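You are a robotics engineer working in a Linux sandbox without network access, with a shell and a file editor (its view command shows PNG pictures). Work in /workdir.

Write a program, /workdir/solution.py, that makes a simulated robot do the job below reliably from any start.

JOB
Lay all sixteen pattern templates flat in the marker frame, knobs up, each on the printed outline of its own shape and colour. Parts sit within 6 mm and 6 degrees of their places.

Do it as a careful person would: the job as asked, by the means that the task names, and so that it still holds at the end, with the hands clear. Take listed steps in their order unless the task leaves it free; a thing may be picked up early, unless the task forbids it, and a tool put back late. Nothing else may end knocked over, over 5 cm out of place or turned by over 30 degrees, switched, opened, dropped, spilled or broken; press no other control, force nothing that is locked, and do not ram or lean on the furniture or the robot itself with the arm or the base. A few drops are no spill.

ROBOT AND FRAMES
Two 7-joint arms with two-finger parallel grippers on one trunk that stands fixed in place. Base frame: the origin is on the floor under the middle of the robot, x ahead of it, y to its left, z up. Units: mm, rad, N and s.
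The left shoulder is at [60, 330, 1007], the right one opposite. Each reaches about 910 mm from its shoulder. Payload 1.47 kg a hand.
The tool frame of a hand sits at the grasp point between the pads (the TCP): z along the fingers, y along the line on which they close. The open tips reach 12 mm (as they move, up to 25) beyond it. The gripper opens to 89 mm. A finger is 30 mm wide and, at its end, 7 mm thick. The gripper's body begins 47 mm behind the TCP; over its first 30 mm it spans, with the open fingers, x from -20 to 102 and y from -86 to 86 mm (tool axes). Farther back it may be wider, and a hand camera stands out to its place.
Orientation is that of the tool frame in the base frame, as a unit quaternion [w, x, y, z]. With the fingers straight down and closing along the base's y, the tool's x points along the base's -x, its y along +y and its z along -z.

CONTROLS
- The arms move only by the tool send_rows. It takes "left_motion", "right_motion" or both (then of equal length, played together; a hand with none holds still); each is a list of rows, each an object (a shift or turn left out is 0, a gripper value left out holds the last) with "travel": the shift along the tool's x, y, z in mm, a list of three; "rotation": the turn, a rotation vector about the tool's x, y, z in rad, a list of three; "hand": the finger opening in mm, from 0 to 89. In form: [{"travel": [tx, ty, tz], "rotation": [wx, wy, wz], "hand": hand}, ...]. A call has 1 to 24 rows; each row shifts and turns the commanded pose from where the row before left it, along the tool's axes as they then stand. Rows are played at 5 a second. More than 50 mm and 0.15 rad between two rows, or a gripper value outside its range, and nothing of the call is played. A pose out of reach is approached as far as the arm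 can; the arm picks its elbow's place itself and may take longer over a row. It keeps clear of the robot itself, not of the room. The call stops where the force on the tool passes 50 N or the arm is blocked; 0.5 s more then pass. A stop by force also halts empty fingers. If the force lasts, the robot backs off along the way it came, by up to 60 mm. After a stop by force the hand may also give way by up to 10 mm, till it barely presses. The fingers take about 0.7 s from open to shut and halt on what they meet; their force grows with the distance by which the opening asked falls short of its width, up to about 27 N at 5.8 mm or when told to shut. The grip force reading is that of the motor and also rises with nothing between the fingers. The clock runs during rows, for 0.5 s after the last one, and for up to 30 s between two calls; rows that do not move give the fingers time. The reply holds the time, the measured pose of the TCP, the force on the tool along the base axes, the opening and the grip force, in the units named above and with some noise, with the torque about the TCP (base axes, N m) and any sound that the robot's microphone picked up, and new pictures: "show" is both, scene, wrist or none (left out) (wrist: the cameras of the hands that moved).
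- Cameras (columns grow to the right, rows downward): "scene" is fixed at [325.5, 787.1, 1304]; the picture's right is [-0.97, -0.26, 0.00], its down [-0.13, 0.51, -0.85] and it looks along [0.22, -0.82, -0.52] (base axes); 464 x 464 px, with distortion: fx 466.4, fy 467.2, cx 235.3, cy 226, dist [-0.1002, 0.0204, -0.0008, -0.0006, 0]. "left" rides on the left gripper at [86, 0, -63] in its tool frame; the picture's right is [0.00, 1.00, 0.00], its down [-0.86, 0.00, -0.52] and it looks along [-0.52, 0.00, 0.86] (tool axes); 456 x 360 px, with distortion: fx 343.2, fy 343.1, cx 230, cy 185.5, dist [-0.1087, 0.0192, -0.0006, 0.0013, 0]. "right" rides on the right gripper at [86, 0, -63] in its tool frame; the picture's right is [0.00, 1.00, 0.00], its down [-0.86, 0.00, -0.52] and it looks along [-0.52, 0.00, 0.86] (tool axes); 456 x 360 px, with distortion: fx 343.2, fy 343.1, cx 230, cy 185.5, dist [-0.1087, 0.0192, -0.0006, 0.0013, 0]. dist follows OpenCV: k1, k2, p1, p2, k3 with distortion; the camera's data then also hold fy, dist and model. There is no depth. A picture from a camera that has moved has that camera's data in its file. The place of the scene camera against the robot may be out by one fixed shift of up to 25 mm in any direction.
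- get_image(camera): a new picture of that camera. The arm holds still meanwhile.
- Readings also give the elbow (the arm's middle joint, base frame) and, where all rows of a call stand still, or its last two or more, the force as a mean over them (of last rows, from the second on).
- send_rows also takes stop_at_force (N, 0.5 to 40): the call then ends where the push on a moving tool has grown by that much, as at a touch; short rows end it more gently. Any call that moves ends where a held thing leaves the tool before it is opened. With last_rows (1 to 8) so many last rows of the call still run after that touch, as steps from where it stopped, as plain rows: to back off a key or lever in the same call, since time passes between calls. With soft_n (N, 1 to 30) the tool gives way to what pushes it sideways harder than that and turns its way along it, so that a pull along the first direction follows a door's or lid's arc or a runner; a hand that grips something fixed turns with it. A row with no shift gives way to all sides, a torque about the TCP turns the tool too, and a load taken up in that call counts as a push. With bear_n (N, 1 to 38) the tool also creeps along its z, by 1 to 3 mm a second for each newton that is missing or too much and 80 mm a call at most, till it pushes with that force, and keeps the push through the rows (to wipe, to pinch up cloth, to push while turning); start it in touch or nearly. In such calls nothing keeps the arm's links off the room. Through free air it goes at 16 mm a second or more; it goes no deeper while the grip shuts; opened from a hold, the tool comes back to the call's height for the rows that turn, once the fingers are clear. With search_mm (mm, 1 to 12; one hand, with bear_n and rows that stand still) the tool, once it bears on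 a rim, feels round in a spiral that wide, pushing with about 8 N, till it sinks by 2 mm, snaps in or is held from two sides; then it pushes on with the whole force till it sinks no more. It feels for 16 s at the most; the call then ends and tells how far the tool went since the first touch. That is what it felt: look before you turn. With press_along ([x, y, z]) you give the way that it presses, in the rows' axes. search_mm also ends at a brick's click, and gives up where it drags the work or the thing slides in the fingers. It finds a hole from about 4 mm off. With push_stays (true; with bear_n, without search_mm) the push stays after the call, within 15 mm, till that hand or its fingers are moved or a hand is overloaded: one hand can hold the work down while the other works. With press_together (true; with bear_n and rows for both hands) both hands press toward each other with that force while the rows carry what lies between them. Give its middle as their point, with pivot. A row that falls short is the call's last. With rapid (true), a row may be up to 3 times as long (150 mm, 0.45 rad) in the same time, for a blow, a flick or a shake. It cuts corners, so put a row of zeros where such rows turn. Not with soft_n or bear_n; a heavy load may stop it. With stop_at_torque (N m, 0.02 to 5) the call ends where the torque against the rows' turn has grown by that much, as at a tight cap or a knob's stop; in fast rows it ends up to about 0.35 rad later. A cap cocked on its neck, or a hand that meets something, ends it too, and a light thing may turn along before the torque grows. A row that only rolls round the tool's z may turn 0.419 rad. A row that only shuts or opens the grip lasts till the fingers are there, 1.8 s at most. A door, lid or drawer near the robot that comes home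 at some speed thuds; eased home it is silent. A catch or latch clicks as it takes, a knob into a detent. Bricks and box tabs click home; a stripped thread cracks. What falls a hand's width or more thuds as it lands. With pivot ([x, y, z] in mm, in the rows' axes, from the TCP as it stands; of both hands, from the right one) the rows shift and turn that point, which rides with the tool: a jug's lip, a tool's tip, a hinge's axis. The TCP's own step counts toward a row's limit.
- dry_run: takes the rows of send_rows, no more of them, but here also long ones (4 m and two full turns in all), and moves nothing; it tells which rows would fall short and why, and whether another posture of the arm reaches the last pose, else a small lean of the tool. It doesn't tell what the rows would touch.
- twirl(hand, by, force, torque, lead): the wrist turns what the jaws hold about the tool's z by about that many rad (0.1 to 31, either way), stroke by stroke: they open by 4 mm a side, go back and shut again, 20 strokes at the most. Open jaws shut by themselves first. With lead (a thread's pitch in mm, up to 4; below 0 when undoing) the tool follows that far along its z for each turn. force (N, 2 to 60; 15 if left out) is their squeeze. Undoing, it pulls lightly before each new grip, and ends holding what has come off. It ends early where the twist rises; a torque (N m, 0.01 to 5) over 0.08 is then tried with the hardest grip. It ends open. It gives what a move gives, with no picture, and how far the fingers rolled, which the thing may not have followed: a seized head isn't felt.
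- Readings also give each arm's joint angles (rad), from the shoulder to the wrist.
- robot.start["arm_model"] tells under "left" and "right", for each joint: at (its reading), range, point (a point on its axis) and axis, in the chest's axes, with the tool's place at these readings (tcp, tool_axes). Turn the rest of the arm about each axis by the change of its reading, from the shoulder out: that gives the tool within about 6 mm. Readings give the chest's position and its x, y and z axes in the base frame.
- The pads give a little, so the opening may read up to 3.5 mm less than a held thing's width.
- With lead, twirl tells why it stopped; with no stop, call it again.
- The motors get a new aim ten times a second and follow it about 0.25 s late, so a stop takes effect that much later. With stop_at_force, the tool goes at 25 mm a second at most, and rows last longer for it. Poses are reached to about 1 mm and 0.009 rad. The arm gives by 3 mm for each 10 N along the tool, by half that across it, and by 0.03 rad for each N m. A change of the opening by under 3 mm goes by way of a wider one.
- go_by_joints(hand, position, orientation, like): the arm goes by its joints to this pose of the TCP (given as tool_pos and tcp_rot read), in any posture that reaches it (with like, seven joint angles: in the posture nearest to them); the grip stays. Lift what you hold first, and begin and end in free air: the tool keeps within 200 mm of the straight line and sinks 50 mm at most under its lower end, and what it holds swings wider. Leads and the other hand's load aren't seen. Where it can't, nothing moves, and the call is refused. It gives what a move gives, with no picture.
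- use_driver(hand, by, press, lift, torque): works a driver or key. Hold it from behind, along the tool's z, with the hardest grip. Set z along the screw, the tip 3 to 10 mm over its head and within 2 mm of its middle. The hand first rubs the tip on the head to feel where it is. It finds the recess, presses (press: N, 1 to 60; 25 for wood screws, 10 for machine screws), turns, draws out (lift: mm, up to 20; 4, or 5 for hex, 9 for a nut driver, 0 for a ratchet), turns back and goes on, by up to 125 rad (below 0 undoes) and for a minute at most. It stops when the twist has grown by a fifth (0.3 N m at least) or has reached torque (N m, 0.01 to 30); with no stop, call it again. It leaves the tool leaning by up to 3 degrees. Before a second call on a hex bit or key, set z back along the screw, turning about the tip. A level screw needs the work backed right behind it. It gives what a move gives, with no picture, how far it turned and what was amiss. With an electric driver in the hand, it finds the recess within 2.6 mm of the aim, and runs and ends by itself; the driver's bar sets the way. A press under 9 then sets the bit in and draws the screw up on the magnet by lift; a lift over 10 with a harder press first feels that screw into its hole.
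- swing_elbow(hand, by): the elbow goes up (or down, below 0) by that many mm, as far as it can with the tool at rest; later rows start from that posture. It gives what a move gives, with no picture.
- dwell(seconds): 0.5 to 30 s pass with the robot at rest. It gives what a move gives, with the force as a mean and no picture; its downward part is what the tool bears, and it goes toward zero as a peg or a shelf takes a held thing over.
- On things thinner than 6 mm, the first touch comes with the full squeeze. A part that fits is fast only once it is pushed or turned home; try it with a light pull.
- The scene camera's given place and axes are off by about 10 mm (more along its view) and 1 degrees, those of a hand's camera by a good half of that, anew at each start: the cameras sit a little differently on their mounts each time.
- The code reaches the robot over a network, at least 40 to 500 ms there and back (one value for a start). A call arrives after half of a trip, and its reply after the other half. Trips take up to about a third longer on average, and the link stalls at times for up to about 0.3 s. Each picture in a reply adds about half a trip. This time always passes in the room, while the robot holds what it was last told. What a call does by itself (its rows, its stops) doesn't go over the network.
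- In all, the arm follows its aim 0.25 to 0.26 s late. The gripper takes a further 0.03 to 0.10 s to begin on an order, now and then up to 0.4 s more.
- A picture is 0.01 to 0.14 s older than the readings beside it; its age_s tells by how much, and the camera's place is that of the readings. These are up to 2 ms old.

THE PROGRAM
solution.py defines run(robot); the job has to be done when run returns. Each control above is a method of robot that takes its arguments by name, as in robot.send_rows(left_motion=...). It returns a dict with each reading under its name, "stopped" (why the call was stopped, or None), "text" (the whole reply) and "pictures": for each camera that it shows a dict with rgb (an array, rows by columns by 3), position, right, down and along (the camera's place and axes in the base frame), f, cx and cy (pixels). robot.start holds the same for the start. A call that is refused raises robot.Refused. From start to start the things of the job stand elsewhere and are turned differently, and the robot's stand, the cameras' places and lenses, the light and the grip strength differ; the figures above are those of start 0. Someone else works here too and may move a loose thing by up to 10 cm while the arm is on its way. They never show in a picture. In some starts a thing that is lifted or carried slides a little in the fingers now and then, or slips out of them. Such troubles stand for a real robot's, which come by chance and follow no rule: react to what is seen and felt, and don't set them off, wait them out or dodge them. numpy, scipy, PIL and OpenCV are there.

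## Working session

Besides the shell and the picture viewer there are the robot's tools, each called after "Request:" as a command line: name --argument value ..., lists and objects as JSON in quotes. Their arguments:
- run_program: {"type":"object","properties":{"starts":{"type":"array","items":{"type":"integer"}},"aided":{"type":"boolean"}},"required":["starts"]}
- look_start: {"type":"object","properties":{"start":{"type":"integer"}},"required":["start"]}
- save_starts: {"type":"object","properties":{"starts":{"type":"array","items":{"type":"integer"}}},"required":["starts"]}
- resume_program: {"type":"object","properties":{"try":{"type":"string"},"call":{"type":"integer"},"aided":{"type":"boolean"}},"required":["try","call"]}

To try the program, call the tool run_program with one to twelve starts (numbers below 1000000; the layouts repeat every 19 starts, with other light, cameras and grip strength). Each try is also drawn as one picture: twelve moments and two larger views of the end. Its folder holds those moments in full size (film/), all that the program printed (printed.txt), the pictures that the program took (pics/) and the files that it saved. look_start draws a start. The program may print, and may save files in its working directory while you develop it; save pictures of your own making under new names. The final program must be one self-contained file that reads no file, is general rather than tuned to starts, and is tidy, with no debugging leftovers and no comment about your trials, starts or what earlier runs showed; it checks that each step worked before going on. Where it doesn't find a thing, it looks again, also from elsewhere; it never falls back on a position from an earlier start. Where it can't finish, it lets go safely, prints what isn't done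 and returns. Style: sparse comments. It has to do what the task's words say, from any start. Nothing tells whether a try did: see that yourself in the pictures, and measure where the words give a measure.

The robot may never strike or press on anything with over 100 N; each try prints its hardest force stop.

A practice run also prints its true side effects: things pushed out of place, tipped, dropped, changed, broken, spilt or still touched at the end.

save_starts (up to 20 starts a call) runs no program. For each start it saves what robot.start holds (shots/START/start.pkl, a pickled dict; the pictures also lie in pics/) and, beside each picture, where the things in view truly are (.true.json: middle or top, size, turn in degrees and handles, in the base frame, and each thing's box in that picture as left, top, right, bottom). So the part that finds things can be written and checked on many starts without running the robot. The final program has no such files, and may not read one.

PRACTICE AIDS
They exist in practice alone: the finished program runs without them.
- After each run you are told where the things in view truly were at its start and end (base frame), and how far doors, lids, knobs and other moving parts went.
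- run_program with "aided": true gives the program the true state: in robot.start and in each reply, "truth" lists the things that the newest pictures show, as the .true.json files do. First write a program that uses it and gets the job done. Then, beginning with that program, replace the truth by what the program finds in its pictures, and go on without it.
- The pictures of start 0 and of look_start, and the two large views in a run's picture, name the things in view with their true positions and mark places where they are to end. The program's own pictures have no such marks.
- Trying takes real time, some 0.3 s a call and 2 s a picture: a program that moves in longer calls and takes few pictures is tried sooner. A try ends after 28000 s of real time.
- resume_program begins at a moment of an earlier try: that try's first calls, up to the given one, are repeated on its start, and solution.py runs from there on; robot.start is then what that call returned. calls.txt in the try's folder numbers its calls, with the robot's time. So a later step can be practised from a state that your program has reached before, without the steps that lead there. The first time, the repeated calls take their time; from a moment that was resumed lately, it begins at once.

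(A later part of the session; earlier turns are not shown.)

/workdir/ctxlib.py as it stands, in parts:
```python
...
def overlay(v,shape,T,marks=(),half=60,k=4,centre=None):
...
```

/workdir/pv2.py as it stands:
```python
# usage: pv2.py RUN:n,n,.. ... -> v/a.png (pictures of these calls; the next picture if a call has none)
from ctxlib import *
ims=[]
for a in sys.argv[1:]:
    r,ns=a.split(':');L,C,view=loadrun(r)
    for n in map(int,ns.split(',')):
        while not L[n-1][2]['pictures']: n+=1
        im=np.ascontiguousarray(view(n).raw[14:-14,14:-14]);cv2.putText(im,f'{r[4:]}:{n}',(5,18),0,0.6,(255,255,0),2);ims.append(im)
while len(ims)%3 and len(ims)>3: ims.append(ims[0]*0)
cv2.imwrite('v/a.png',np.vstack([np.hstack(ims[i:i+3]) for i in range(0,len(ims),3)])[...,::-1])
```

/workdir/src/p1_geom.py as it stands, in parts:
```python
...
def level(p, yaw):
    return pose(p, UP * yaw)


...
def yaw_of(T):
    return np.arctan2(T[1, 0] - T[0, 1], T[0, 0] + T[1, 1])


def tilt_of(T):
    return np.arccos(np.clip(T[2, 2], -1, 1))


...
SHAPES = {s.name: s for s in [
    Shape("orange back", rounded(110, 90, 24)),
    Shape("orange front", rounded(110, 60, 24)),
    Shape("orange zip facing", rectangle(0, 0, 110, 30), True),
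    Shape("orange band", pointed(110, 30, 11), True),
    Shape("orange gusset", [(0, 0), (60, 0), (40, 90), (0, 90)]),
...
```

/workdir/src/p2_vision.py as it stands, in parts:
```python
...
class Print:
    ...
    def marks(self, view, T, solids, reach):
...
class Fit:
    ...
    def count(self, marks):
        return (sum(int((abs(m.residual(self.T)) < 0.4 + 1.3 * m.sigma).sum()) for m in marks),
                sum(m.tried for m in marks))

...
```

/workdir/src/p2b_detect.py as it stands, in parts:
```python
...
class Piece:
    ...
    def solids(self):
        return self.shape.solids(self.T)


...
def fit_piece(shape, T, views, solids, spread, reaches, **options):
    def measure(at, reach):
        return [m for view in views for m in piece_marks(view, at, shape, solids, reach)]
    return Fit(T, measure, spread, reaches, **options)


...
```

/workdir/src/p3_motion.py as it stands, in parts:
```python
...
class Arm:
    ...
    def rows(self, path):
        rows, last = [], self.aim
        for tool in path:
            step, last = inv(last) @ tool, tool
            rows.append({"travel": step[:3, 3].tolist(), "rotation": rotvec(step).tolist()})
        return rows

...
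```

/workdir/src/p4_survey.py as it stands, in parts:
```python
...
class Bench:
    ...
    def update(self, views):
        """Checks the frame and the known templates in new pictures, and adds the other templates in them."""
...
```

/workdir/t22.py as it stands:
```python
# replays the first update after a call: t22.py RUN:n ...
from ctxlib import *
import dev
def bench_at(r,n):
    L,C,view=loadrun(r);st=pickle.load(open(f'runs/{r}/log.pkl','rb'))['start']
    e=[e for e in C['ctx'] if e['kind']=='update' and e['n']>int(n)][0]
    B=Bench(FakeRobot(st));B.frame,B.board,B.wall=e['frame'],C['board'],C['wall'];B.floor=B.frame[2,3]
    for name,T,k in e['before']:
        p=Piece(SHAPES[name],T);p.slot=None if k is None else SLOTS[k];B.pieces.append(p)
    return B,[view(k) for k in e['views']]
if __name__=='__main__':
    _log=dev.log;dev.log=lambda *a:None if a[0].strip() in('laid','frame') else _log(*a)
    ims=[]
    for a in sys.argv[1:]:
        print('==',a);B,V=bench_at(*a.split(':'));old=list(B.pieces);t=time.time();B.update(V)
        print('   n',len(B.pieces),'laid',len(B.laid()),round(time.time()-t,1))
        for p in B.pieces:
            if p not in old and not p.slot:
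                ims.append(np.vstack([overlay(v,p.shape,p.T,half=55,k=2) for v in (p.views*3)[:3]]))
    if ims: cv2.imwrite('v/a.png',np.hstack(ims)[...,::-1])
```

View /workdir/v/a.png

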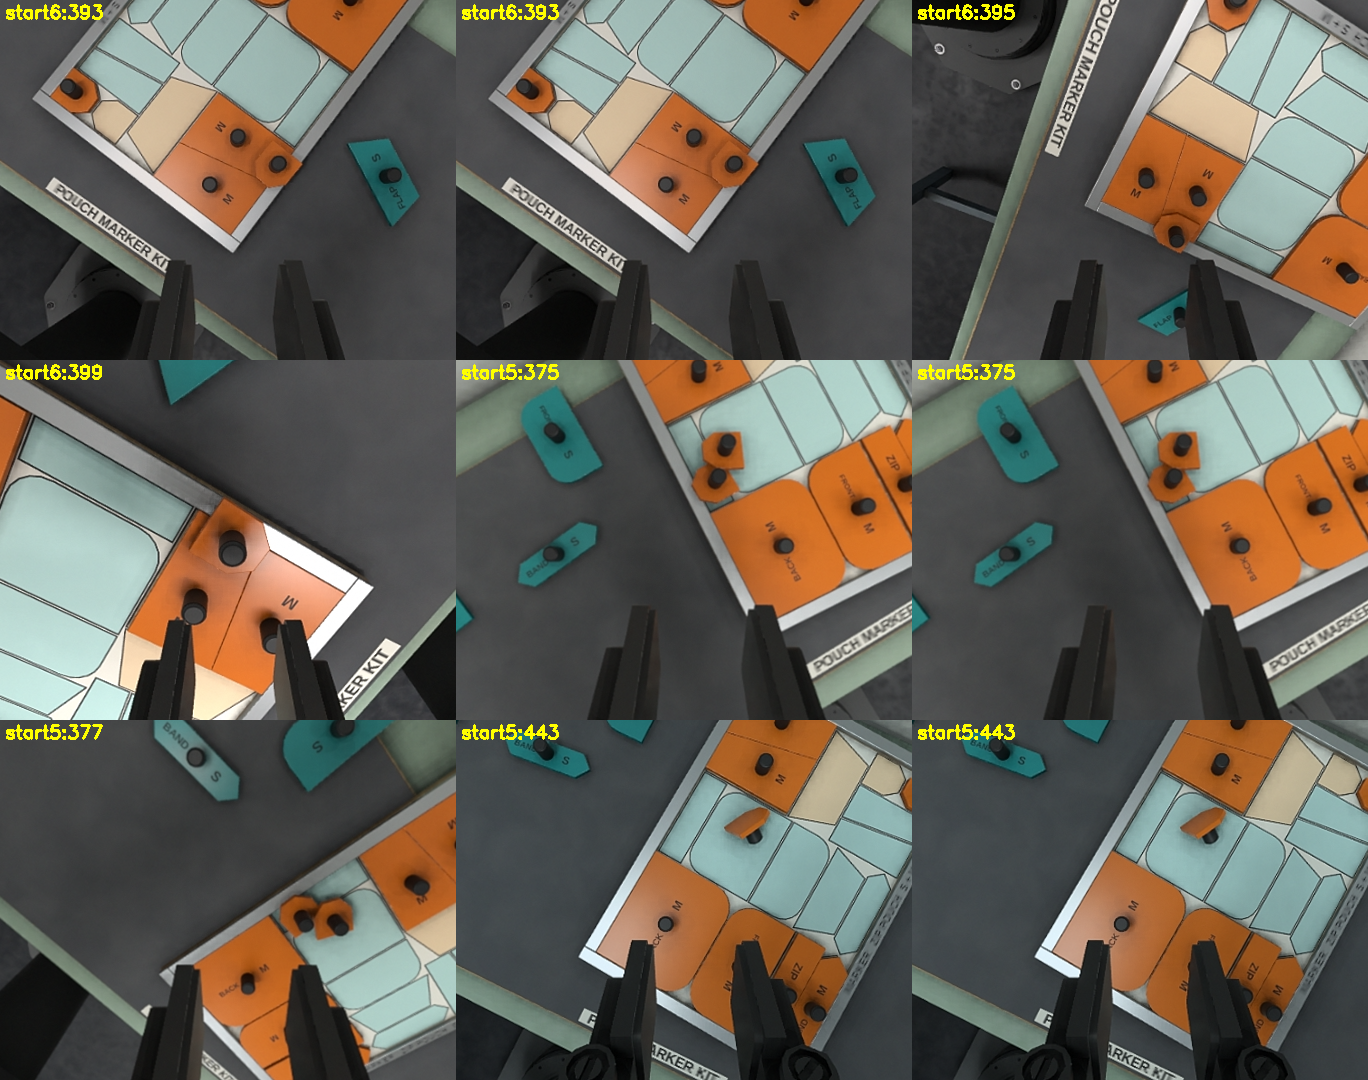

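```bash
cd /workdir; cat > t26.py <<'EOF'
from t22 import *
B,V=bench_at('017_start6',388)
sh=SHAPES['orange tab'];B.pieces=[p for p in B.pieces if p.T[2,3]<790]
S=B.solids();rows=[]
for yaw in range(0,360,30):
    f=fit_piece(sh,level((479,-96.6,765),np.radians(yaw)),V,S,(8,8,8,.3,.3,.3),(5,3,2,1))
    print(yaw,f.T[:3,3],round(np.degrees(yaw_of(f.T))),round(np.degrees(tilt_of(f.T))),f.found,f.tried,[f.count(f.marks[k::3]) for k in range(3)]);rows.append((f.share,yaw,f))
f=max(rows)[2]
cv2.imwrite('v/a.png',np.hstack([overlay(v,sh,f.T,[m for m in f.marks if m.view is v],half=40,k=5) for v in V])[...,::-1])
B,V=bench_at('017_start5',327);B.update(V)
EOF
python t26.py | grep -v " laid"; cp v/a.png v/b.png; python pv2.py 017_start5:331,333,336
```

```text
0 [478.96 -96.91 765.02] -8 1 91 137 [(13, 22), (14, 51), (64, 64)]
30 [479.07 -97.67 765.3 ] 45 4 93 134 [(13, 38), (16, 32), (64, 64)]
60 [479.26 -96.78 765.02] 73 1 102 148 [(9, 26), (29, 58), (64, 64)]
90 [479.24 -96.73 764.46] 85 0 134 142 [(20, 20), (50, 58), (64, 64)]
120 [479.49 -95.5  765.01] 124 3 88 132 [(11, 17), (22, 59), (55, 56)]
150 [479.31 -95.81 765.07] 143 3 86 140 [(7, 18), (15, 58), (64, 64)]
180 [479.07 -96.65 765.  ] -180 0 109 149 [(7, 21), (38, 64), (64, 64)]
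210 [479.11 -96.44 765.01] -157 1 92 150 [(8, 19), (20, 67), (64, 64)]
240 [479.22 -96.67 765.04] -125 1 87 141 [(7, 15), (16, 62), (64, 64)]
270 [479.37 -96.69 764.66] -96 1 93 140 [(8, 18), (21, 58), (64, 64)]
300 [479.3  -96.8  765.08] -65 1 95 141 [(3, 20), (28, 57), (64, 64)]
330 [479.28 -96.88 765.02] -26 1 95 149 [(7, 31), (24, 54), (64, 64)]
   frame 1700 1739 [-0.22 -0.01] 0.04
   unknown [609.99 -32.34 778.24] orange 2.81 orange tab 1
   found orange tab [615.81 -32.23 754.88] 88.13 19.59 2.44
```

View /workdir/v/b.png

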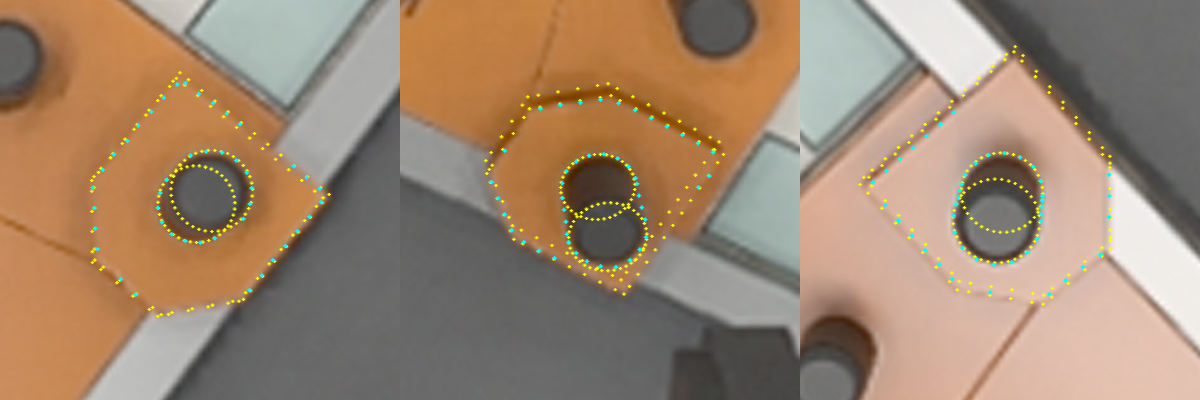

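View /workdir/v/a.png

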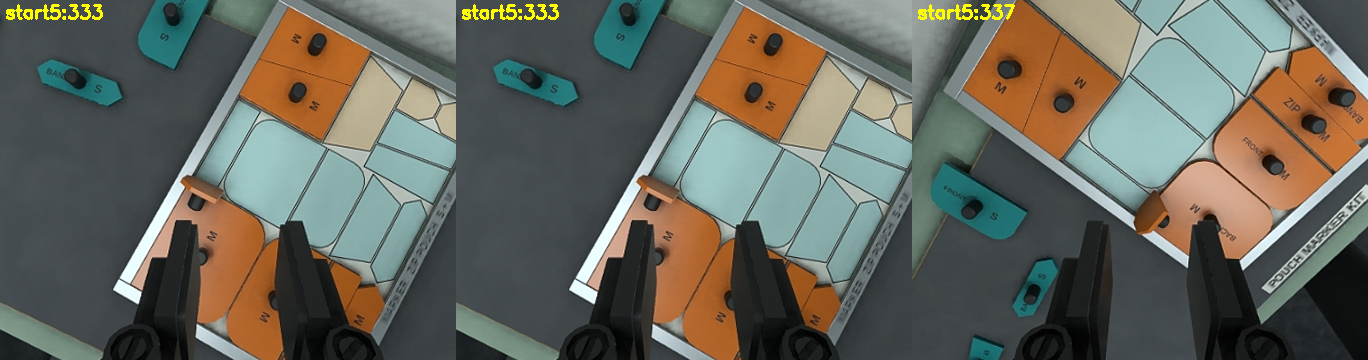

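```bash
cd /workdir && ls && wc -l src/*.py && cat src/p1_geom.py
```

```text
a.txt
b.txt
ba1.pkl
ba1.py
ba2.py
base_explore.py
build.sh
cal
ctxlib.py
dev.py
drops.py
ed.py
ev.py
exarm.py
fl.py
flipdata.py
fliphook.py
he.py
he2.py
kin.py
lg.py
mkhold.py
model.py
mont.py
pics
pv.py
pv2.py
pv3.py
recorder.py
replay.py
runs
shots
solution.py
src
src_010
src_012
src_013
st.py
start0
t1.py
t10.py
t11.py
t12.py
t13.py
t14.py
t15.py
t16.py
t17.py
t18.py
t19.py
t2.py
t20.py
t21.py
t22.py
t23.py
t24.py
t25.py
t26.py
t3.py
t3a.txt
t3b.txt
t4.py
t5.py
t6.py
t7.py
t8.py
t9.py
tools.py
v
  226 src/p1_geom.py
  451 src/p2_vision.py
  219 src/p2b_detect.py
  275 src/p3_motion.py
  281 src/p4_survey.py
  224 src/p5_job.py
  342 src/p6_run.py
 2018 total
"""Lays the sixteen pattern templates on their printed outlines in the marker frame."""
import cv2
import numpy as np
from scipy.ndimage import gaussian_filter1d
from scipy.optimize import least_squares
from scipy.spatial.transform import Rotation

UP = np.array([0.0, 0.0, 1.0])


# ---------------------------------------------------------------- poses

def pose(p=(0, 0, 0), rot=(0, 0, 0)):
    T = np.eye(4)
    T[:3, :3] = Rotation.from_rotvec(rot).as_matrix() if np.ndim(rot) == 1 else rot
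    T[:3, 3] = p
    return T


def level(p, yaw):
    return pose(p, UP * yaw)


def inv(T):
    return pose(-T[:3, :3].T @ T[:3, 3], T[:3, :3].T)


def shifted(T, by):
    T = T.copy()
    T[..., :3, 3] += by
    return T


def apply(T, points):
    return points @ T[:3, :3].T + T[:3, 3]


def rotvec(R):
    return Rotation.from_matrix(R[..., :3, :3]).as_rotvec()


def yaw_of(T):
    return np.arctan2(T[1, 0] - T[0, 1], T[0, 0] + T[1, 1])


def tilt_of(T):
    return np.arccos(np.clip(T[2, 2], -1, 1))


def wrap(angle):
    return (angle + np.pi) % (2 * np.pi) - np.pi


def unit(v):
    return v / np.maximum(np.linalg.norm(v, axis=-1, keepdims=True), 1e-9)


def raised(points, z):
    return np.concatenate([points, np.broadcast_to(z, points.shape[:-1])[..., None]], -1)


def tool_turn(azimuth, lean):
    """Fingers down, leaning toward the azimuth; with lean > 0 the camera is on the high side."""
    c, s = np.cos(lean), np.sin(lean)
    return level((0, 0, 0), azimuth)[:3, :3] @ np.array([[c, 0, s], [0, -1, 0], [s, 0, -c]])


# ---------------------------------------------------------------- the kit

PLATE, HEIGHT, KNOB = 5.0, 23.0, 7.0
BEVEL, CHAMFER = 0.17, 1.4
STEEP = 0.85
FRAME_INNER, FRAME_OUTER = np.array([150.5, 105.5]), np.array([162.5, 117.5])
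FRAME_BASE, FRAME_RIM = 8.0, 5.0
BOARD_HALF, BOARD_THICK = np.array([170.0, 440.0]), 12.0


def rectangle(x0, y0, x1, y1):
    return np.array([(x0, y0), (x1, y0), (x1, y1), (x0, y1)], float)


def rounded(w, h, r):
    a = np.linspace(0, np.pi / 2, 6)
    right = np.stack([w - r + r * np.cos(a), h - r + r * np.sin(a)], 1)
    return np.vstack([[(0, 0), (w, 0)], right, right[::-1] * (-1, 1) + (w, 0)])


def pointed(w, h, tip):
    return [(tip, 0), (w - tip, 0), (w, h / 2), (w - tip, h), (tip, h), (0, h / 2)]


def normals(outline):
    e = unit(np.roll(outline, -1, 0) - outline)
    return np.stack([e[:, 1], -e[:, 0]], 1)


def inset(outline, by):
    n = normals(outline)
    m = np.roll(n, 1, 0)
    return outline - by * (n + m) / (1 + (n * m).sum(1))[:, None]


def edge_points(outline, spacing, margin):
    points, outward = [], []
    for a, b, n in zip(outline, np.roll(outline, -1, 0), normals(outline)):
        length = np.linalg.norm(b - a)
        count = int((length - 2 * margin) / spacing) + 1
        for t in np.linspace(margin, length - margin, count) if count > 1 else [length / 2]:
            points.append(a + (b - a) * t / length)
            outward.append(n)
    return np.array(points), np.array(outward)


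class Solid:
    """An upright convex prism at a pose."""

    def __init__(self, outline, low, high, T, colour=None):
        n = normals(outline)
        faces = np.vstack([raised(n, 0.0), UP, -UP])
        self.faces = faces @ T[:3, :3].T
        self.offsets = np.r_[(n * outline).sum(1), high, -low] + self.faces @ T[:3, 3]
        self.corners = apply(T, np.vstack([raised(outline, low), raised(outline, high)]))
        self.low, self.high = self.corners.min(0), self.corners.max(0)
        self.colour = colour

    def distance(self, points):
        return (points @ self.faces.T - self.offsets).max(-1)

    def crossed(self, points, eye, margin, begin=0.0):
        depth = self.offsets + margin - points @ self.faces.T
        rate = (eye - points) @ self.faces.T
        t = depth / np.where(abs(rate) < 1e-9, 1e-9, rate)
        enter = np.where(rate < -1e-9, t, -np.inf).max(1)
        leave = np.where(rate < -1e-9, np.inf, t).min(1)
        return np.maximum(enter, begin) < np.minimum(leave, 1.0)


RING = np.stack([np.cos(np.arange(16) * np.pi / 8), np.sin(np.arange(16) * np.pi / 8)], 1)


class Shape:
    """A template's outline about its knob, which stands on the centroid."""

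    def __init__(self, name, cell, symmetric=False):
        cell = np.array(cell, float)
        m = cv2.moments(cell.astype(np.float32))
        self.centroid = np.array([m["m10"], m["m01"]]) / m["m00"]
        self.name, self.colour, self.area = name, name.split()[0], m["m00"]
        self.outline = inset(cell, 0.5) - self.centroid
        self.turns = (0.0, np.pi) if symmetric else (0.0,)
        self.points, self.outward = edge_points(self.outline, 3.0, 2.0)
        self.rim = np.vstack([self.outline, self.points])
        self.radius = np.linalg.norm(self.outline, axis=1).max()

    def solids(self, T):
        return [Solid(self.outline, 0, PLATE, T, self.colour), Solid(RING * KNOB, PLATE, HEIGHT, T)]


SHAPES = {s.name: s for s in [
    Shape("orange back", rounded(110, 90, 24)),
    Shape("orange front", rounded(110, 60, 24)),
    Shape("orange zip facing", rectangle(0, 0, 110, 30), True),
    Shape("orange band", pointed(110, 30, 11), True),
    Shape("orange gusset", [(0, 0), (60, 0), (40, 90), (0, 90)]),
    Shape("orange flap", [(0, 0), (100, 0), (84, 45), (16, 45)]),
    Shape("orange tab", [(0, 0), (36, 0), (36, 25.5), (26, 37.5), (10, 37.5), (0, 25.5)]),
    Shape("teal back", rounded(90, 72, 20)),
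    Shape("teal front", rounded(90, 48, 20)),
    Shape("teal zip facing", rectangle(0, 0, 90, 26), True),
    Shape("teal band", pointed(90, 26, 11), True),
    Shape("teal gusset", [(0, 0), (38, 0), (26, 75), (0, 75)]),
    Shape("teal flap", [(0, 0), (90, 0), (76, 38), (14, 38)]),
]}


class Slot:
    """A printed outline in the frame's axes, and how far its template is packed toward the rim."""

    def __init__(self, name, corner, degrees, pack):
        self.shape = SHAPES[name]
        self.T = level((*corner, 0), np.radians(degrees)) @ pose((*self.shape.centroid, 0))
        self.outline = apply(self.T, raised(self.shape.outline, 0.0))[:, :2]
        self.pack = np.array(pack, float)


# In laying order. Packing outward gathers the 1 mm gaps round the last piece of each column.
SLOTS = [
    Slot("orange back", (-40, 105), 180, (-1, 1)),
    Slot("orange band", (-150, -105), 0, (-1, -1)),
    Slot("orange zip facing", (-150, -75), 0, (-1, -2)),
    Slot("orange front", (-150, -45), 0, (-1, 0)),
    Slot("orange gusset", (150, 105), 180, (1, 1)),
    Slot("orange gusset", (50, 15), 0, (2, 1)),
    Slot("orange tab", (114, -105), 0, (1, -1)),
    Slot("orange tab", (150, -30), 180, (1, -1.5)),
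    Slot("teal gusset", (114, -30), 180, (1.7, -1)),
    Slot("teal gusset", (50, -105), 0, (2, -1)),
    Slot("orange flap", (150, 15), 180, (1, 0)),
    Slot("teal zip facing", (-40, 79), 0, (0, 1)),
    Slot("teal band", (-40, -105), 0, (0, -1)),
    Slot("teal flap", (50, -41), 180, (0, -2)),
    Slot("teal back", (-40, 7), 0, (0, 2)),
    Slot("teal front", (50, 7), 180, (0, 0)),
]


def rim_solids(T):
    (a, b), (c, d) = FRAME_INNER, FRAME_OUTER
    bars = [(-c, -d, -a, d), (a, -d, c, d), (-c, -d, c, -b), (-c, b, c, d)]
    return [Solid(rectangle(*bar), -FRAME_BASE, FRAME_RIM, T) for bar in bars]


# ---------------------------------------------------------------- the gripper

FINGERTIP = 25.3
CAMERA = pose((86, 0, -63), np.array([[0, -0.8556, -0.5176], [1, 0, 0], [0, -0.5176, 0.8556]]))


def finger_solids(tool, gap):
    solids = []
    for side in (1, -1):
        for x, thick, low, high in ((15, 7, -25, FINGERTIP), (15, 13, -25, 13), (14, 24, -50, -12)):
            y0, y1 = sorted((side * gap / 2, side * (gap / 2 + thick)))
            drop = (gap - 10) ** 2 / 470
            solids.append(Solid(rectangle(-x, y0, x, y1), low - drop, high - drop, tool))
    return solids
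```

```bash
cd /workdir && cat src/p2_vision.py
```

```text
# ---------------------------------------------------------------- pictures

class View:
    """An undistorted hand-camera picture and the camera's pose."""

    PAD = 14

    def __init__(self, picture, tool, gap):
        self.tool, self.gap = tool, gap
        self.axes = Rotation.from_matrix(
            np.column_stack([picture["right"], picture["down"], picture["along"]])).as_matrix()
        self.f = picture["f"]
        self.centre = np.array([picture["cx"], picture["cy"]]) + self.PAD
        lens = np.array([[self.f, 0, picture["cx"]], [0, picture.get("fy", self.f), picture["cy"]], [0, 0, 1]])
        ideal = np.array([[self.f, 0, self.centre[0]], [0, self.f, self.centre[1]], [0, 0, 1]])
        h, w = picture["rgb"].shape[:2]
        u, v = cv2.initUndistortRectifyMap(lens, np.array(picture.get("dist", np.zeros(5)), float), None, ideal,
                                           (w + 2 * self.PAD, h + 2 * self.PAD), cv2.CV_32FC1)
        self.raw = cv2.remap(picture["rgb"], u, v, cv2.INTER_CUBIC, borderMode=cv2.BORDER_REPLICATE)
        self.inside = ((u > 1) & (u < w - 2) & (v > 1) & (v < h - 2)).astype(np.uint8)
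        self.inside[[0, -1]] = self.inside[:, [0, -1]] = 0
        self.calibrate(pose(CAMERA[:3, :3].T @ CAMERA[:3, 3]), np.ones(3))

    def calibrate(self, mount, gains):
        self.place(pose(self.tool[:3, 3], self.axes) @ mount)
        self.gains = gains.astype(np.float32)
        fingers = self.cover(finger_solids(self.tool, self.gap))
        self.clear = cv2.erode(self.inside & ~fingers, np.ones((7, 7), np.uint8)) > 0

    def place(self, T):
        self.T, self.back, self.eye = T, inv(T), T[:3, 3]

    @property
    def rgb(self):
        return self.raw * self.gains

    def project(self, points):
        X = apply(self.back, points)
        return self.centre + self.f * X[..., :2] / np.maximum(X[..., 2:], 1.0)

    def rays(self, pixels):
        return raised((pixels - self.centre) / self.f, 1.0) @ self.T[:3, :3].T

    def on_plane(self, pixels, z):
        d = self.rays(pixels)
        return self.eye + d * ((z - self.eye[2]) / np.minimum(d[..., 2], -1e-3))[..., None]

    def scale(self, points):
        """Millimetres to a pixel at these points."""
        return np.median(np.linalg.norm(points - self.eye, axis=-1)) / self.f

    def sees(self, points):
        u, v = np.rint(self.project(points)).astype(int).T
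        h, w = self.clear.shape
        return self.clear[np.clip(v, 0, h - 1), np.clip(u, 0, w - 1)]

    def cover(self, solids):
        mask = np.zeros(self.inside.shape, np.uint8)
        for solid in solids:
            pixels = np.clip(self.project(solid.corners), -2000, 2000)
            cv2.fillConvexPoly(mask, cv2.convexHull(np.rint(pixels * 8).astype(np.int32)), 1, shift=3)
        return mask

    def sample(self, pixels):
        pixels = pixels.astype(np.float32)
        return cv2.remap(self.raw, pixels[..., 0], pixels[..., 1], cv2.INTER_LINEAR) * self.gains

    def visible(self, points, solids, margin, colour=None):
        """Points in sight; plates of the given colour spoil them from behind too."""
        ok = self.sees(points)
        for solid in solids:
            if ok.any():
                begin = -1.0 if colour and solid.colour == colour else 0.0
                ok[ok] = ~solid.crossed(points[ok], self.eye, margin, begin)
        return ok


def tint(rgb, colour):
    r, g, b = np.moveaxis(rgb, -1, 0)
    return (1.3 * r - 1.95 * g + 0.65 * b if colour == "orange" else b - r) / (r + g + b + 30)


def coloured(rgb):
    return np.maximum(tint(rgb, "orange"), tint(rgb, "teal")) > 0.05


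def brightness(rgb):
    return np.log(rgb.max(-1) + 10)


def disc(radius):
    size = 2 * int(round(radius)) + 1
    return cv2.getStructuringElement(cv2.MORPH_ELLIPSE, (size, size))


def colour_mask(view, colour):
    rgb = cv2.GaussianBlur(view.rgb, (0, 0), 0.7)
    chroma = tint(rgb, colour) * (rgb.sum(-1) + 30)
    return (tint(rgb, colour) > 0.065) & (chroma > np.maximum(0.42 * cv2.dilate(chroma, disc(3)), 14)) & view.clear


# ---------------------------------------------------------------- edge measurements

class Marks:
    """Points of a model, each with the picture line on which it was found."""

    def __init__(self, view, points=np.zeros((0, 3)), normal=np.zeros((0, 2)), pixel=np.zeros((0, 2)),
                 sigma=np.zeros(0), tried=0, reach=2):
        self.view, self.points, self.normal = view, points, normal
        self.pixel, self.sigma, self.tried = pixel, sigma, tried
        self.reach = np.full(len(points), reach)

    def residual(self, T):
        return ((self.view.project(apply(T, self.points)) - self.pixel) * self.normal).sum(1)

    def jacobian(self, T):
        C = self.view.back @ T
        X = apply(C, self.points)
        g = np.c_[self.normal, -(self.normal * X[:, :2]).sum(1) / X[:, 2]] * (self.view.f / X[:, 2:])
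        g = g @ C[:3, :3]
        return np.hstack([g, np.cross(self.points, g)])


def picture_normals(view, T, points, along, outward):
    pixel = view.project(apply(T, points))
    t = unit(view.project(apply(T, points + 0.1 * along)) - pixel)
    n = np.stack([-t[:, 1], t[:, 0]], 1)
    out = view.project(apply(T, points + 0.1 * outward)) - pixel
    return pixel, n * np.where((n * out).sum(1) < 0, -1, 1)[:, None]


def inner_share(colours, firmness):
    """How much of each profile's first colour its pixels hold; unless firm, a dark seam holds none."""
    light = (colours / 100) ** 2.2
    weight = np.sqrt(firmness * (light[:, [0, -1]] ** 2).sum(2).max(1) + 1e-12)
    light = np.concatenate([light, np.broadcast_to(weight[:, None, None], light.shape[:2] + (1,))], 2)
    inner, outer = light[:, 0], unit(light[:, -1])
    own = inner - outer * (inner * outer).sum(1)[:, None]
    return np.clip((light * own[:, None]).sum(2) / ((own ** 2).sum(1)[:, None] + 1e-12), 0, 1)


def find_steps(view, T, points, along, outward, sigma, feature, least, reach, firmness=100.0, width=0.0):
    """Finds where a feature falls by at least so much on the way out across each point's edge."""
    if not len(points):
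        return Marks(view)
    reach = max(2, round(reach / view.scale(apply(T, points))))
    pixel, n = picture_normals(view, T, points, along, outward)
    side = np.stack([-n[:, 1], n[:, 0]], 1)[:, None] * 0.7

    def profile(t):
        line = pixel[:, None] + n[:, None] * t[..., None]
        return (view.sample(line - side) + view.sample(line + side)) / 2

    steps = 2 * reach + int(np.max(width))
    t = np.arange(-steps - 5, steps + 6) / 2
    windows = np.lib.stride_tricks.sliding_window_view(feature(profile(t[None])), 11, axis=1)
    fall = windows @ np.array([1, 2, 3, 3, 2, 0, -2, -3, -3, -2, -1]) / 11
    t, width = t[5:-5], np.broadcast_to(width, len(points))
    off = abs(t) / (reach + width[:, None] / 2)
    best = (fall * np.exp(-0.3 * off ** 2) * (off < 1.01)).argmax(1)
    each = np.arange(len(best))
    ok = (fall[each, best] > least) & (abs(t[best]) < reach + width / 2 - 0.25)
    at, half = t[best], 2 + 0.6 * width
    for _ in range(2):
        colours = profile(at[:, None] + half[:, None] * np.linspace(-1, 1, 13))
        at = at + ((inner_share(colours, firmness).sum(1) - 0.5) / 6 - 1) * half
    ok &= (np.linalg.norm(colours[:, 0] - colours[:, -1], axis=1) > 12) & (abs(at - t[best]) < 1.8 + width)
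    return Marks(view, points[ok], n[ok], (pixel + n * at[:, None])[ok], sigma[ok], len(points), reach)


def flat_directions(outward):
    return raised(np.stack([-outward[:, 1], outward[:, 0]], 1), 0.0), raised(outward, 0.0)


def silhouette(view, T, shape):
    """The points and directions of a plate's visible edge, and how wide (pixels) that edge is in doubt."""
    eye = apply(inv(T), view.eye)
    facing = ((eye[:2] - shape.points) * shape.outward).sum(1)
    near = PLATE * (eye[2] > PLATE / 2)
    # Depending on the light, a lying plate's side face passes for the plate or for its shadow.
    lying = tilt_of(T) < STEEP
    width = lying * np.maximum(facing, 0) * PLATE * view.f / ((eye - raised(shape.points, 0.0)) ** 2).sum(1)
    z = np.where(facing > 0, PLATE / 2 if lying else PLATE - near, near)
    along, outward = flat_directions(shape.outward)
    return raised(shape.points - BEVEL * shape.outward, z), along, outward + UP * (z / PLATE - 0.5)[:, None], width


def plate_marks(view, T, shape, solids, reach):
    points, along, outward, width = silhouette(view, T, shape)
    placed = apply(T, points)
    ok = view.visible(placed, solids + shape.solids(T)[1:], 3 * view.scale(placed), shape.colour)
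    return find_steps(view, T, points[ok], along[ok], outward[ok], 0.35 + 0.4 * width[ok],
                      lambda c: tint(c, shape.colour), 0.03, reach, 0.003, width[ok])


def shadow_marks(view, T, shape, solids, reach):
    """Where a template lies on another of its colour, its edge shows only by the shadow round it."""
    points = raised(shape.points - BEVEL * shape.outward, PLATE)
    placed = apply(T, points)
    ok = np.zeros(len(points), bool)
    for solid in solids:
        if solid.colour == shape.colour:
            over = placed[:, 2] - solid.high[2]
            ok |= (over > 3.5) & (over < 12) & solid.crossed(placed, view.eye, -1.0, -1.0)
    ok[ok] = view.visible(placed[ok], solids + shape.solids(T)[1:], 1.5)
    along, outward = flat_directions(shape.outward[ok])
    return find_steps(view, T, points[ok], along, outward, np.full(ok.sum(), 0.7), brightness, 0.06, reach)


def knob_marks(view, T, solids, reach):
    eye = apply(inv(T), view.eye)
    facing = ((eye[:2] - RING * KNOB) * RING).sum(1) > 0
    points = raised(RING * KNOB, np.where(facing, PLATE, HEIGHT - CHAMFER))
    along, outward = flat_directions(RING)
    away = np.linalg.norm(eye[:2])
    if away > 0.25 * eye[2]:
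        angles = np.arctan2(eye[1], eye[0]) + np.arccos(KNOB / away) * np.repeat([1, -1], 4)
        sides = np.stack([np.cos(angles), np.sin(angles)], 1)
        points = np.vstack([points, raised(sides * KNOB, np.tile(np.linspace(PLATE + 2, HEIGHT - 3, 4), 2))])
        along, outward = np.vstack([along, np.tile(UP, (8, 1))]), np.vstack([outward, raised(sides, 0.0)])
    ok = view.visible(apply(T, points), solids, 1.0)
    return find_steps(view, T, points[ok], along[ok], outward[ok], np.full(ok.sum(), 0.6),
                      lambda c: -brightness(c), 0.22, reach)


def piece_marks(view, T, shape, solids, reach):
    if not view.sees(apply(T, raised(shape.rim, PLATE))).any():
        return [Marks(view)]
    solids = [s for s in solids if (s.low[:2] < T[:2, 3] + 130).all() and (s.high[:2] > T[:2, 3] - 130).all()]
    marks = [plate_marks(view, T, shape, solids, reach), shadow_marks(view, T, shape, solids, reach)]
    return marks + ([knob_marks(view, T, solids, reach)] if tilt_of(T) < STEEP else [])


class Print:
    """The dark lines printed on the frame's floor, as brightness profiles across them."""

    ACROSS = np.arange(-20, 21) * 0.15

    def __init__(self):
        sheet = np.full((2300, 3200), 190, np.uint8)
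        points, outward = [], []
        for slot in SLOTS:
            for by, shade in ((0.0, 60), (0.8, 170)):
                cv2.fillPoly(sheet, [np.rint((inset(slot.outline, by) + (160, 115)) * 160).astype(np.int32)],
                             shade, shift=4)
            p, n = edge_points(inset(slot.outline, 0.4), 4.0, 3.0)
            keep = (abs(p) < FRAME_INNER - 3.5).all(1)
            points.append(p[keep])
            outward.append(n[keep])
        self.points, self.outward = np.vstack(points), np.vstack(outward)
        grid = ((self.points[:, None] + self.outward[:, None] * self.ACROSS[:, None] + (160, 115)) * 10)
        grid = grid.astype(np.float32)
        self.profiles = cv2.remap(sheet, grid[..., 0], grid[..., 1], cv2.INTER_LINEAR).astype(float)
        self.trend = np.linalg.qr(np.stack([np.ones(41), self.ACROSS], 1))[0]

    def marks(self, view, T, solids, reach):
        points = raised(self.points, 0.0)
        ok = view.visible(apply(T, points), solids, 2.5)
        if not ok.any():
            return Marks(view)
        points, (along, outward) = points[ok], flat_directions(self.outward[ok])
        scale = view.scale(apply(T, points))
        reach = max(2.0, reach / scale)
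        steps = int(reach * scale / 0.15) + 2
        line = points[:, None] + outward[:, None] * (np.arange(-20 - steps, 21 + steps) * 0.15)[:, None]
        seen = sum(view.sample(view.project(apply(T, line + along[:, None] * s))).mean(-1) for s in (-1.2, 0, 1.2))
        extra = max(reach / 4 - 0.5, 0.01) * scale
        seen = gaussian_filter1d(seen, extra / 0.15, axis=1, mode="nearest")
        model = gaussian_filter1d(self.profiles[ok], np.hypot(0.85 * scale, extra) / 0.15, axis=1, mode="nearest")
        model = unit(model - model @ self.trend @ self.trend.T)
        windows = np.lib.stride_tricks.sliding_window_view(seen, 41, axis=1)
        windows = windows - windows @ self.trend @ self.trend.T
        match = np.einsum("nkt,nt->nk", windows, model) / (np.linalg.norm(windows, axis=2) + 3)
        best = match.argmax(1)
        k, i = np.clip(best, 1, 2 * steps - 1), np.arange(len(best))
        a, b, c = match[i, k - 1], match[i, k], match[i, k + 1]
        offset = (k - steps + 0.5 * (a - c) / np.minimum(a - 2 * b + c, -1e-9)) * 0.15
        good = (k == best) & (b > 0.75)
        _, n = picture_normals(view, T, points, along, outward)
        pixel = view.project(apply(T, points + outward * offset[:, None]))
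        return Marks(view, points[good], n[good], pixel[good], np.full(good.sum(), 0.25), len(points), reach)


PRINT = Print()
RIM_POINTS, RIM_OUTWARD = edge_points(rectangle(*-FRAME_OUTER, *FRAME_OUTER), 6.0, 4.0)


def rim_marks(view, T, solids, reach):
    points = raised(RIM_POINTS, FRAME_RIM)
    ok = ((apply(inv(T), view.eye)[:2] - RIM_POINTS) * RIM_OUTWARD).sum(1) < 0
    ok &= view.visible(apply(T, points), solids, 1.5)
    along, outward = flat_directions(RIM_OUTWARD[ok])
    return find_steps(view, T, points[ok], along, outward, np.full(ok.sum(), 0.8), brightness, 0.2, reach)


class Fit:
    """Moves a pose onto what is measured. The prior's spread is given along its own or other axes."""

    def __init__(self, T, measure, spread, reaches, prior=None, axes=np.eye(3)):
        prior = T if prior is None else prior
        weigh = np.kron(np.eye(2), axes.T) / np.array(spread, float)[:, None]
        stiff = weigh.T @ weigh
        for reach in reaches:
            marks = measure(T, reach)
            sigma = np.concatenate([m.sigma for m in marks])
            for width in np.concatenate([m.reach for m in marks]) / np.array([[1.5], [2.5], [4], [4]]):
                r = np.concatenate([m.residual(T) for m in marks])
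                J = np.vstack([m.jacobian(T) for m in marks])
                w = 1 / sigma ** 2 / (1 + (r / np.maximum(width, 1.3 * sigma)) ** 2) ** 2
                off = inv(prior) @ T
                self.information = J.T @ (J * w[:, None]) + stiff
                step = np.linalg.solve(self.information, -J.T @ (w * r) - stiff @ np.r_[off[:3, 3], rotvec(off)])
                T = T @ pose(step[:3], step[3:])
        self.T, self.marks = T, marks
        self.found, self.tried = self.count(marks)
        self.share = self.found / max(self.tried, 1)
        self.error = np.sqrt(np.diag(np.linalg.inv(self.information)))

    def count(self, marks):
        return (sum(int((abs(m.residual(self.T)) < 0.4 + 1.3 * m.sigma).sum()) for m in marks),
                sum(m.tried for m in marks))

    def share_in(self, view):
        found, tried = self.count([m for m in self.marks if m.view is view])
        return found / (tried + 1)


# ---------------------------------------------------------------- maps of the table

class Map:
    """Pictures laid on a level plane; rows run along x, columns along y."""

    def __init__(self, views, z, cell, low=(200, -760), high=(1020, 660)):
        self.low, self.cell = np.array(low, float), cell
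        x, y = np.meshgrid(np.arange(low[0], high[0], cell), np.arange(low[1], high[1], cell), indexing="ij")
        points = raised(np.stack([x, y], -1), z)
        total, weight = np.zeros(x.shape + (3,), np.float32), np.zeros(x.shape, np.float32)
        for view in views:
            steep = unit(view.eye - points)[..., 2]
            w = view.sees(points.reshape(-1, 3)).reshape(x.shape) * steep ** 12
            total += view.sample(view.project(points)) * w[..., None]
            weight += w
        self.known = weight > 1e-4
        self.rgb = total / np.maximum(weight, 1e-9)[..., None]

    def draw(self, polygons, yaw, half):
        size = 2 * int(half / self.cell) + 1
        image = np.zeros((size, size), np.float32)
        for outline, value in polygons:
            p = apply(level((0, 0, 0), yaw), raised(outline, 0.0))[:, 1::-1] / self.cell + size // 2
            cv2.fillPoly(image, [np.rint(p * 8).astype(np.int32)], float(value), shift=3)
        return image

    def match(self, layers, yaws, half):
        """Best score, place and turn for (picture, polygons) pairs, by their summed product."""
        best = (-np.inf, None, None)
        for yaw in yaws:
            score = sum(cv2.filter2D((picture * self.known).astype(np.float32), -1, self.draw(polygons, yaw, half),
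                                     borderType=cv2.BORDER_CONSTANT) for picture, polygons in layers)
            at = np.unravel_index(score.argmax(), score.shape)
            if score[at] > best[0]:
                best = (score[at], self.low + np.array(at) * self.cell, yaw)
        return best[0] * self.cell ** 2, best[1], best[2]


def greenness(rgb):
    r, g, b = np.moveaxis(rgb, -1, 0)
    return np.minimum(g - r, 1.3 * (g - b)) / (r + g + b + 20)


def mat_shade(views):
    """The colour of the dark grey mat, which fills much of any wide view."""
    pixels = np.vstack([v.raw[v.clear][::7] for v in views]).astype(float)
    total = pixels.sum(1)
    dull = pixels[(np.ptp(pixels, axis=1) < 0.07 * total + 3) & (total > 110) & (total < 330)]
    return np.median(dull, 0)


def spot_frame(chart, yaws):
    warm = chart.rgb @ (3.5, -2, -1.5) / (chart.rgb.sum(-1) + 20)
    lit = np.clip(brightness(chart.rgb) - np.log(95), -0.25, 0.25) * 4
    hue = np.clip((warm - 0.12) / 0.15, -1, 1) * (lit > 0)
    outer = rectangle(*-FRAME_OUTER, *FRAME_OUTER)
    cells = [(slot.outline, 1 if slot.shape.colour == "orange" else -1.5) for slot in SLOTS]
    return chart.match([(hue, cells), (lit, [(inset(outer, -15), -0.7), (outer, 0.35)])], yaws, 225)


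def spot_wall(chart, beyond):
    """The line where the green table top ends at the light wall: x = a + b y."""
    green = cv2.GaussianBlur(np.clip(greenness(chart.rgb), -0.02, 0.06), (0, 0), 0.8)
    plain = chart.known & ~coloured(chart.rgb)
    light = plain & (chart.rgb.mean(-1) > 90) & (green < 0.02)
    behind = np.roll(light, -12, 0) & np.roll(light, -22, 0)
    fall = (np.roll(green, 3, 0) - np.roll(green, -3, 0)) * (np.roll(plain, 3, 0) & np.roll(plain, -3, 0) & behind)
    fall[:int((beyond - chart.low[0]) / chart.cell)] = 0
    y = chart.low[1] + np.arange(fall.shape[1]) * chart.cell
    rows, columns = np.indices(fall.shape, np.float32)
    best = (-np.inf, None, None)
    for slope in np.linspace(-0.1, 0.1, 81):
        score = cv2.remap(fall, columns, rows + np.float32(slope * y / chart.cell), cv2.INTER_LINEAR).sum(1)
        if score.max() > best[0]:
            best = (score.max(), chart.low[0] + score.argmax() * chart.cell, slope)
    return best[0] * chart.cell, best[1], best[2]


def spot_board(chart, yaws):
    green = np.clip((greenness(chart.rgb) - 0.02) / 0.015, -1, 1)
    mat = np.where(green < 0, -green * (chart.rgb.max(-1) < 110), -green) * ~coloured(chart.rgb)
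    outline = rectangle(*-BOARD_HALF, *BOARD_HALF)
    return chart.match([(mat, [(inset(outline, -20), -1), (outline, 1), (inset(outline, 20), 0)])], yaws, 480)


# ---------------------------------------------------------------- the frame

def fit_frame(views, T, solids, spread, reaches, laid=()):
    """Fits the printed lines, the rim and the templates laid in it, given as (shape, pose in the frame)."""
    def measure(at, reach):
        own = [shape.solids(at @ place) for shape, place in laid]
        hiding = solids + rim_solids(at)
        marks = [PRINT.marks(view, at, hiding + sum(own, []), reach) for view in views]
        marks += [rim_marks(view, at, solids + sum(own, []), reach) for view in views]
        for i, (shape, place) in enumerate(laid):
            others = hiding + sum(own[:i] + own[i + 1:], [])
            for view in views:
                for m in piece_marks(view, at @ place, shape, others, reach):
                    m.points, m.sigma = apply(place, m.points), 2 * m.sigma
                    marks.append(m)
        return marks
    return Fit(T, measure, spread, reaches)


def fit_mounts(groups, frame):
    """The frame's pose and each camera's mount from fits of the frame in groups of pictures."""
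    def unpack(x):
        return (level(frame[:3, 3] + x[:3], yaw_of(frame) + x[3] / 200),
                [pose(CAMERA[:3, :3].T @ CAMERA[:3, 3] + m[:3], m[3:] / 200) for m in x[4:].reshape(-1, 6)])

    def residuals(x):
        T, mounts = unpack(x)
        parts = []
        for fits, mount in zip(groups, mounts):
            for fit in fits:
                lines = fit.marks[0]
                lines.view.place(pose(lines.view.tool[:3, 3], lines.view.axes) @ mount)
                parts.append(lines.residual(T))
        return np.concatenate(parts + [x[4:] / 10])

    result = least_squares(residuals, np.zeros(4 + 6 * len(groups)), loss="soft_l1", f_scale=0.5, diff_step=None)
    return (*unpack(result.x), np.percentile(abs(result.fun), 80))
```

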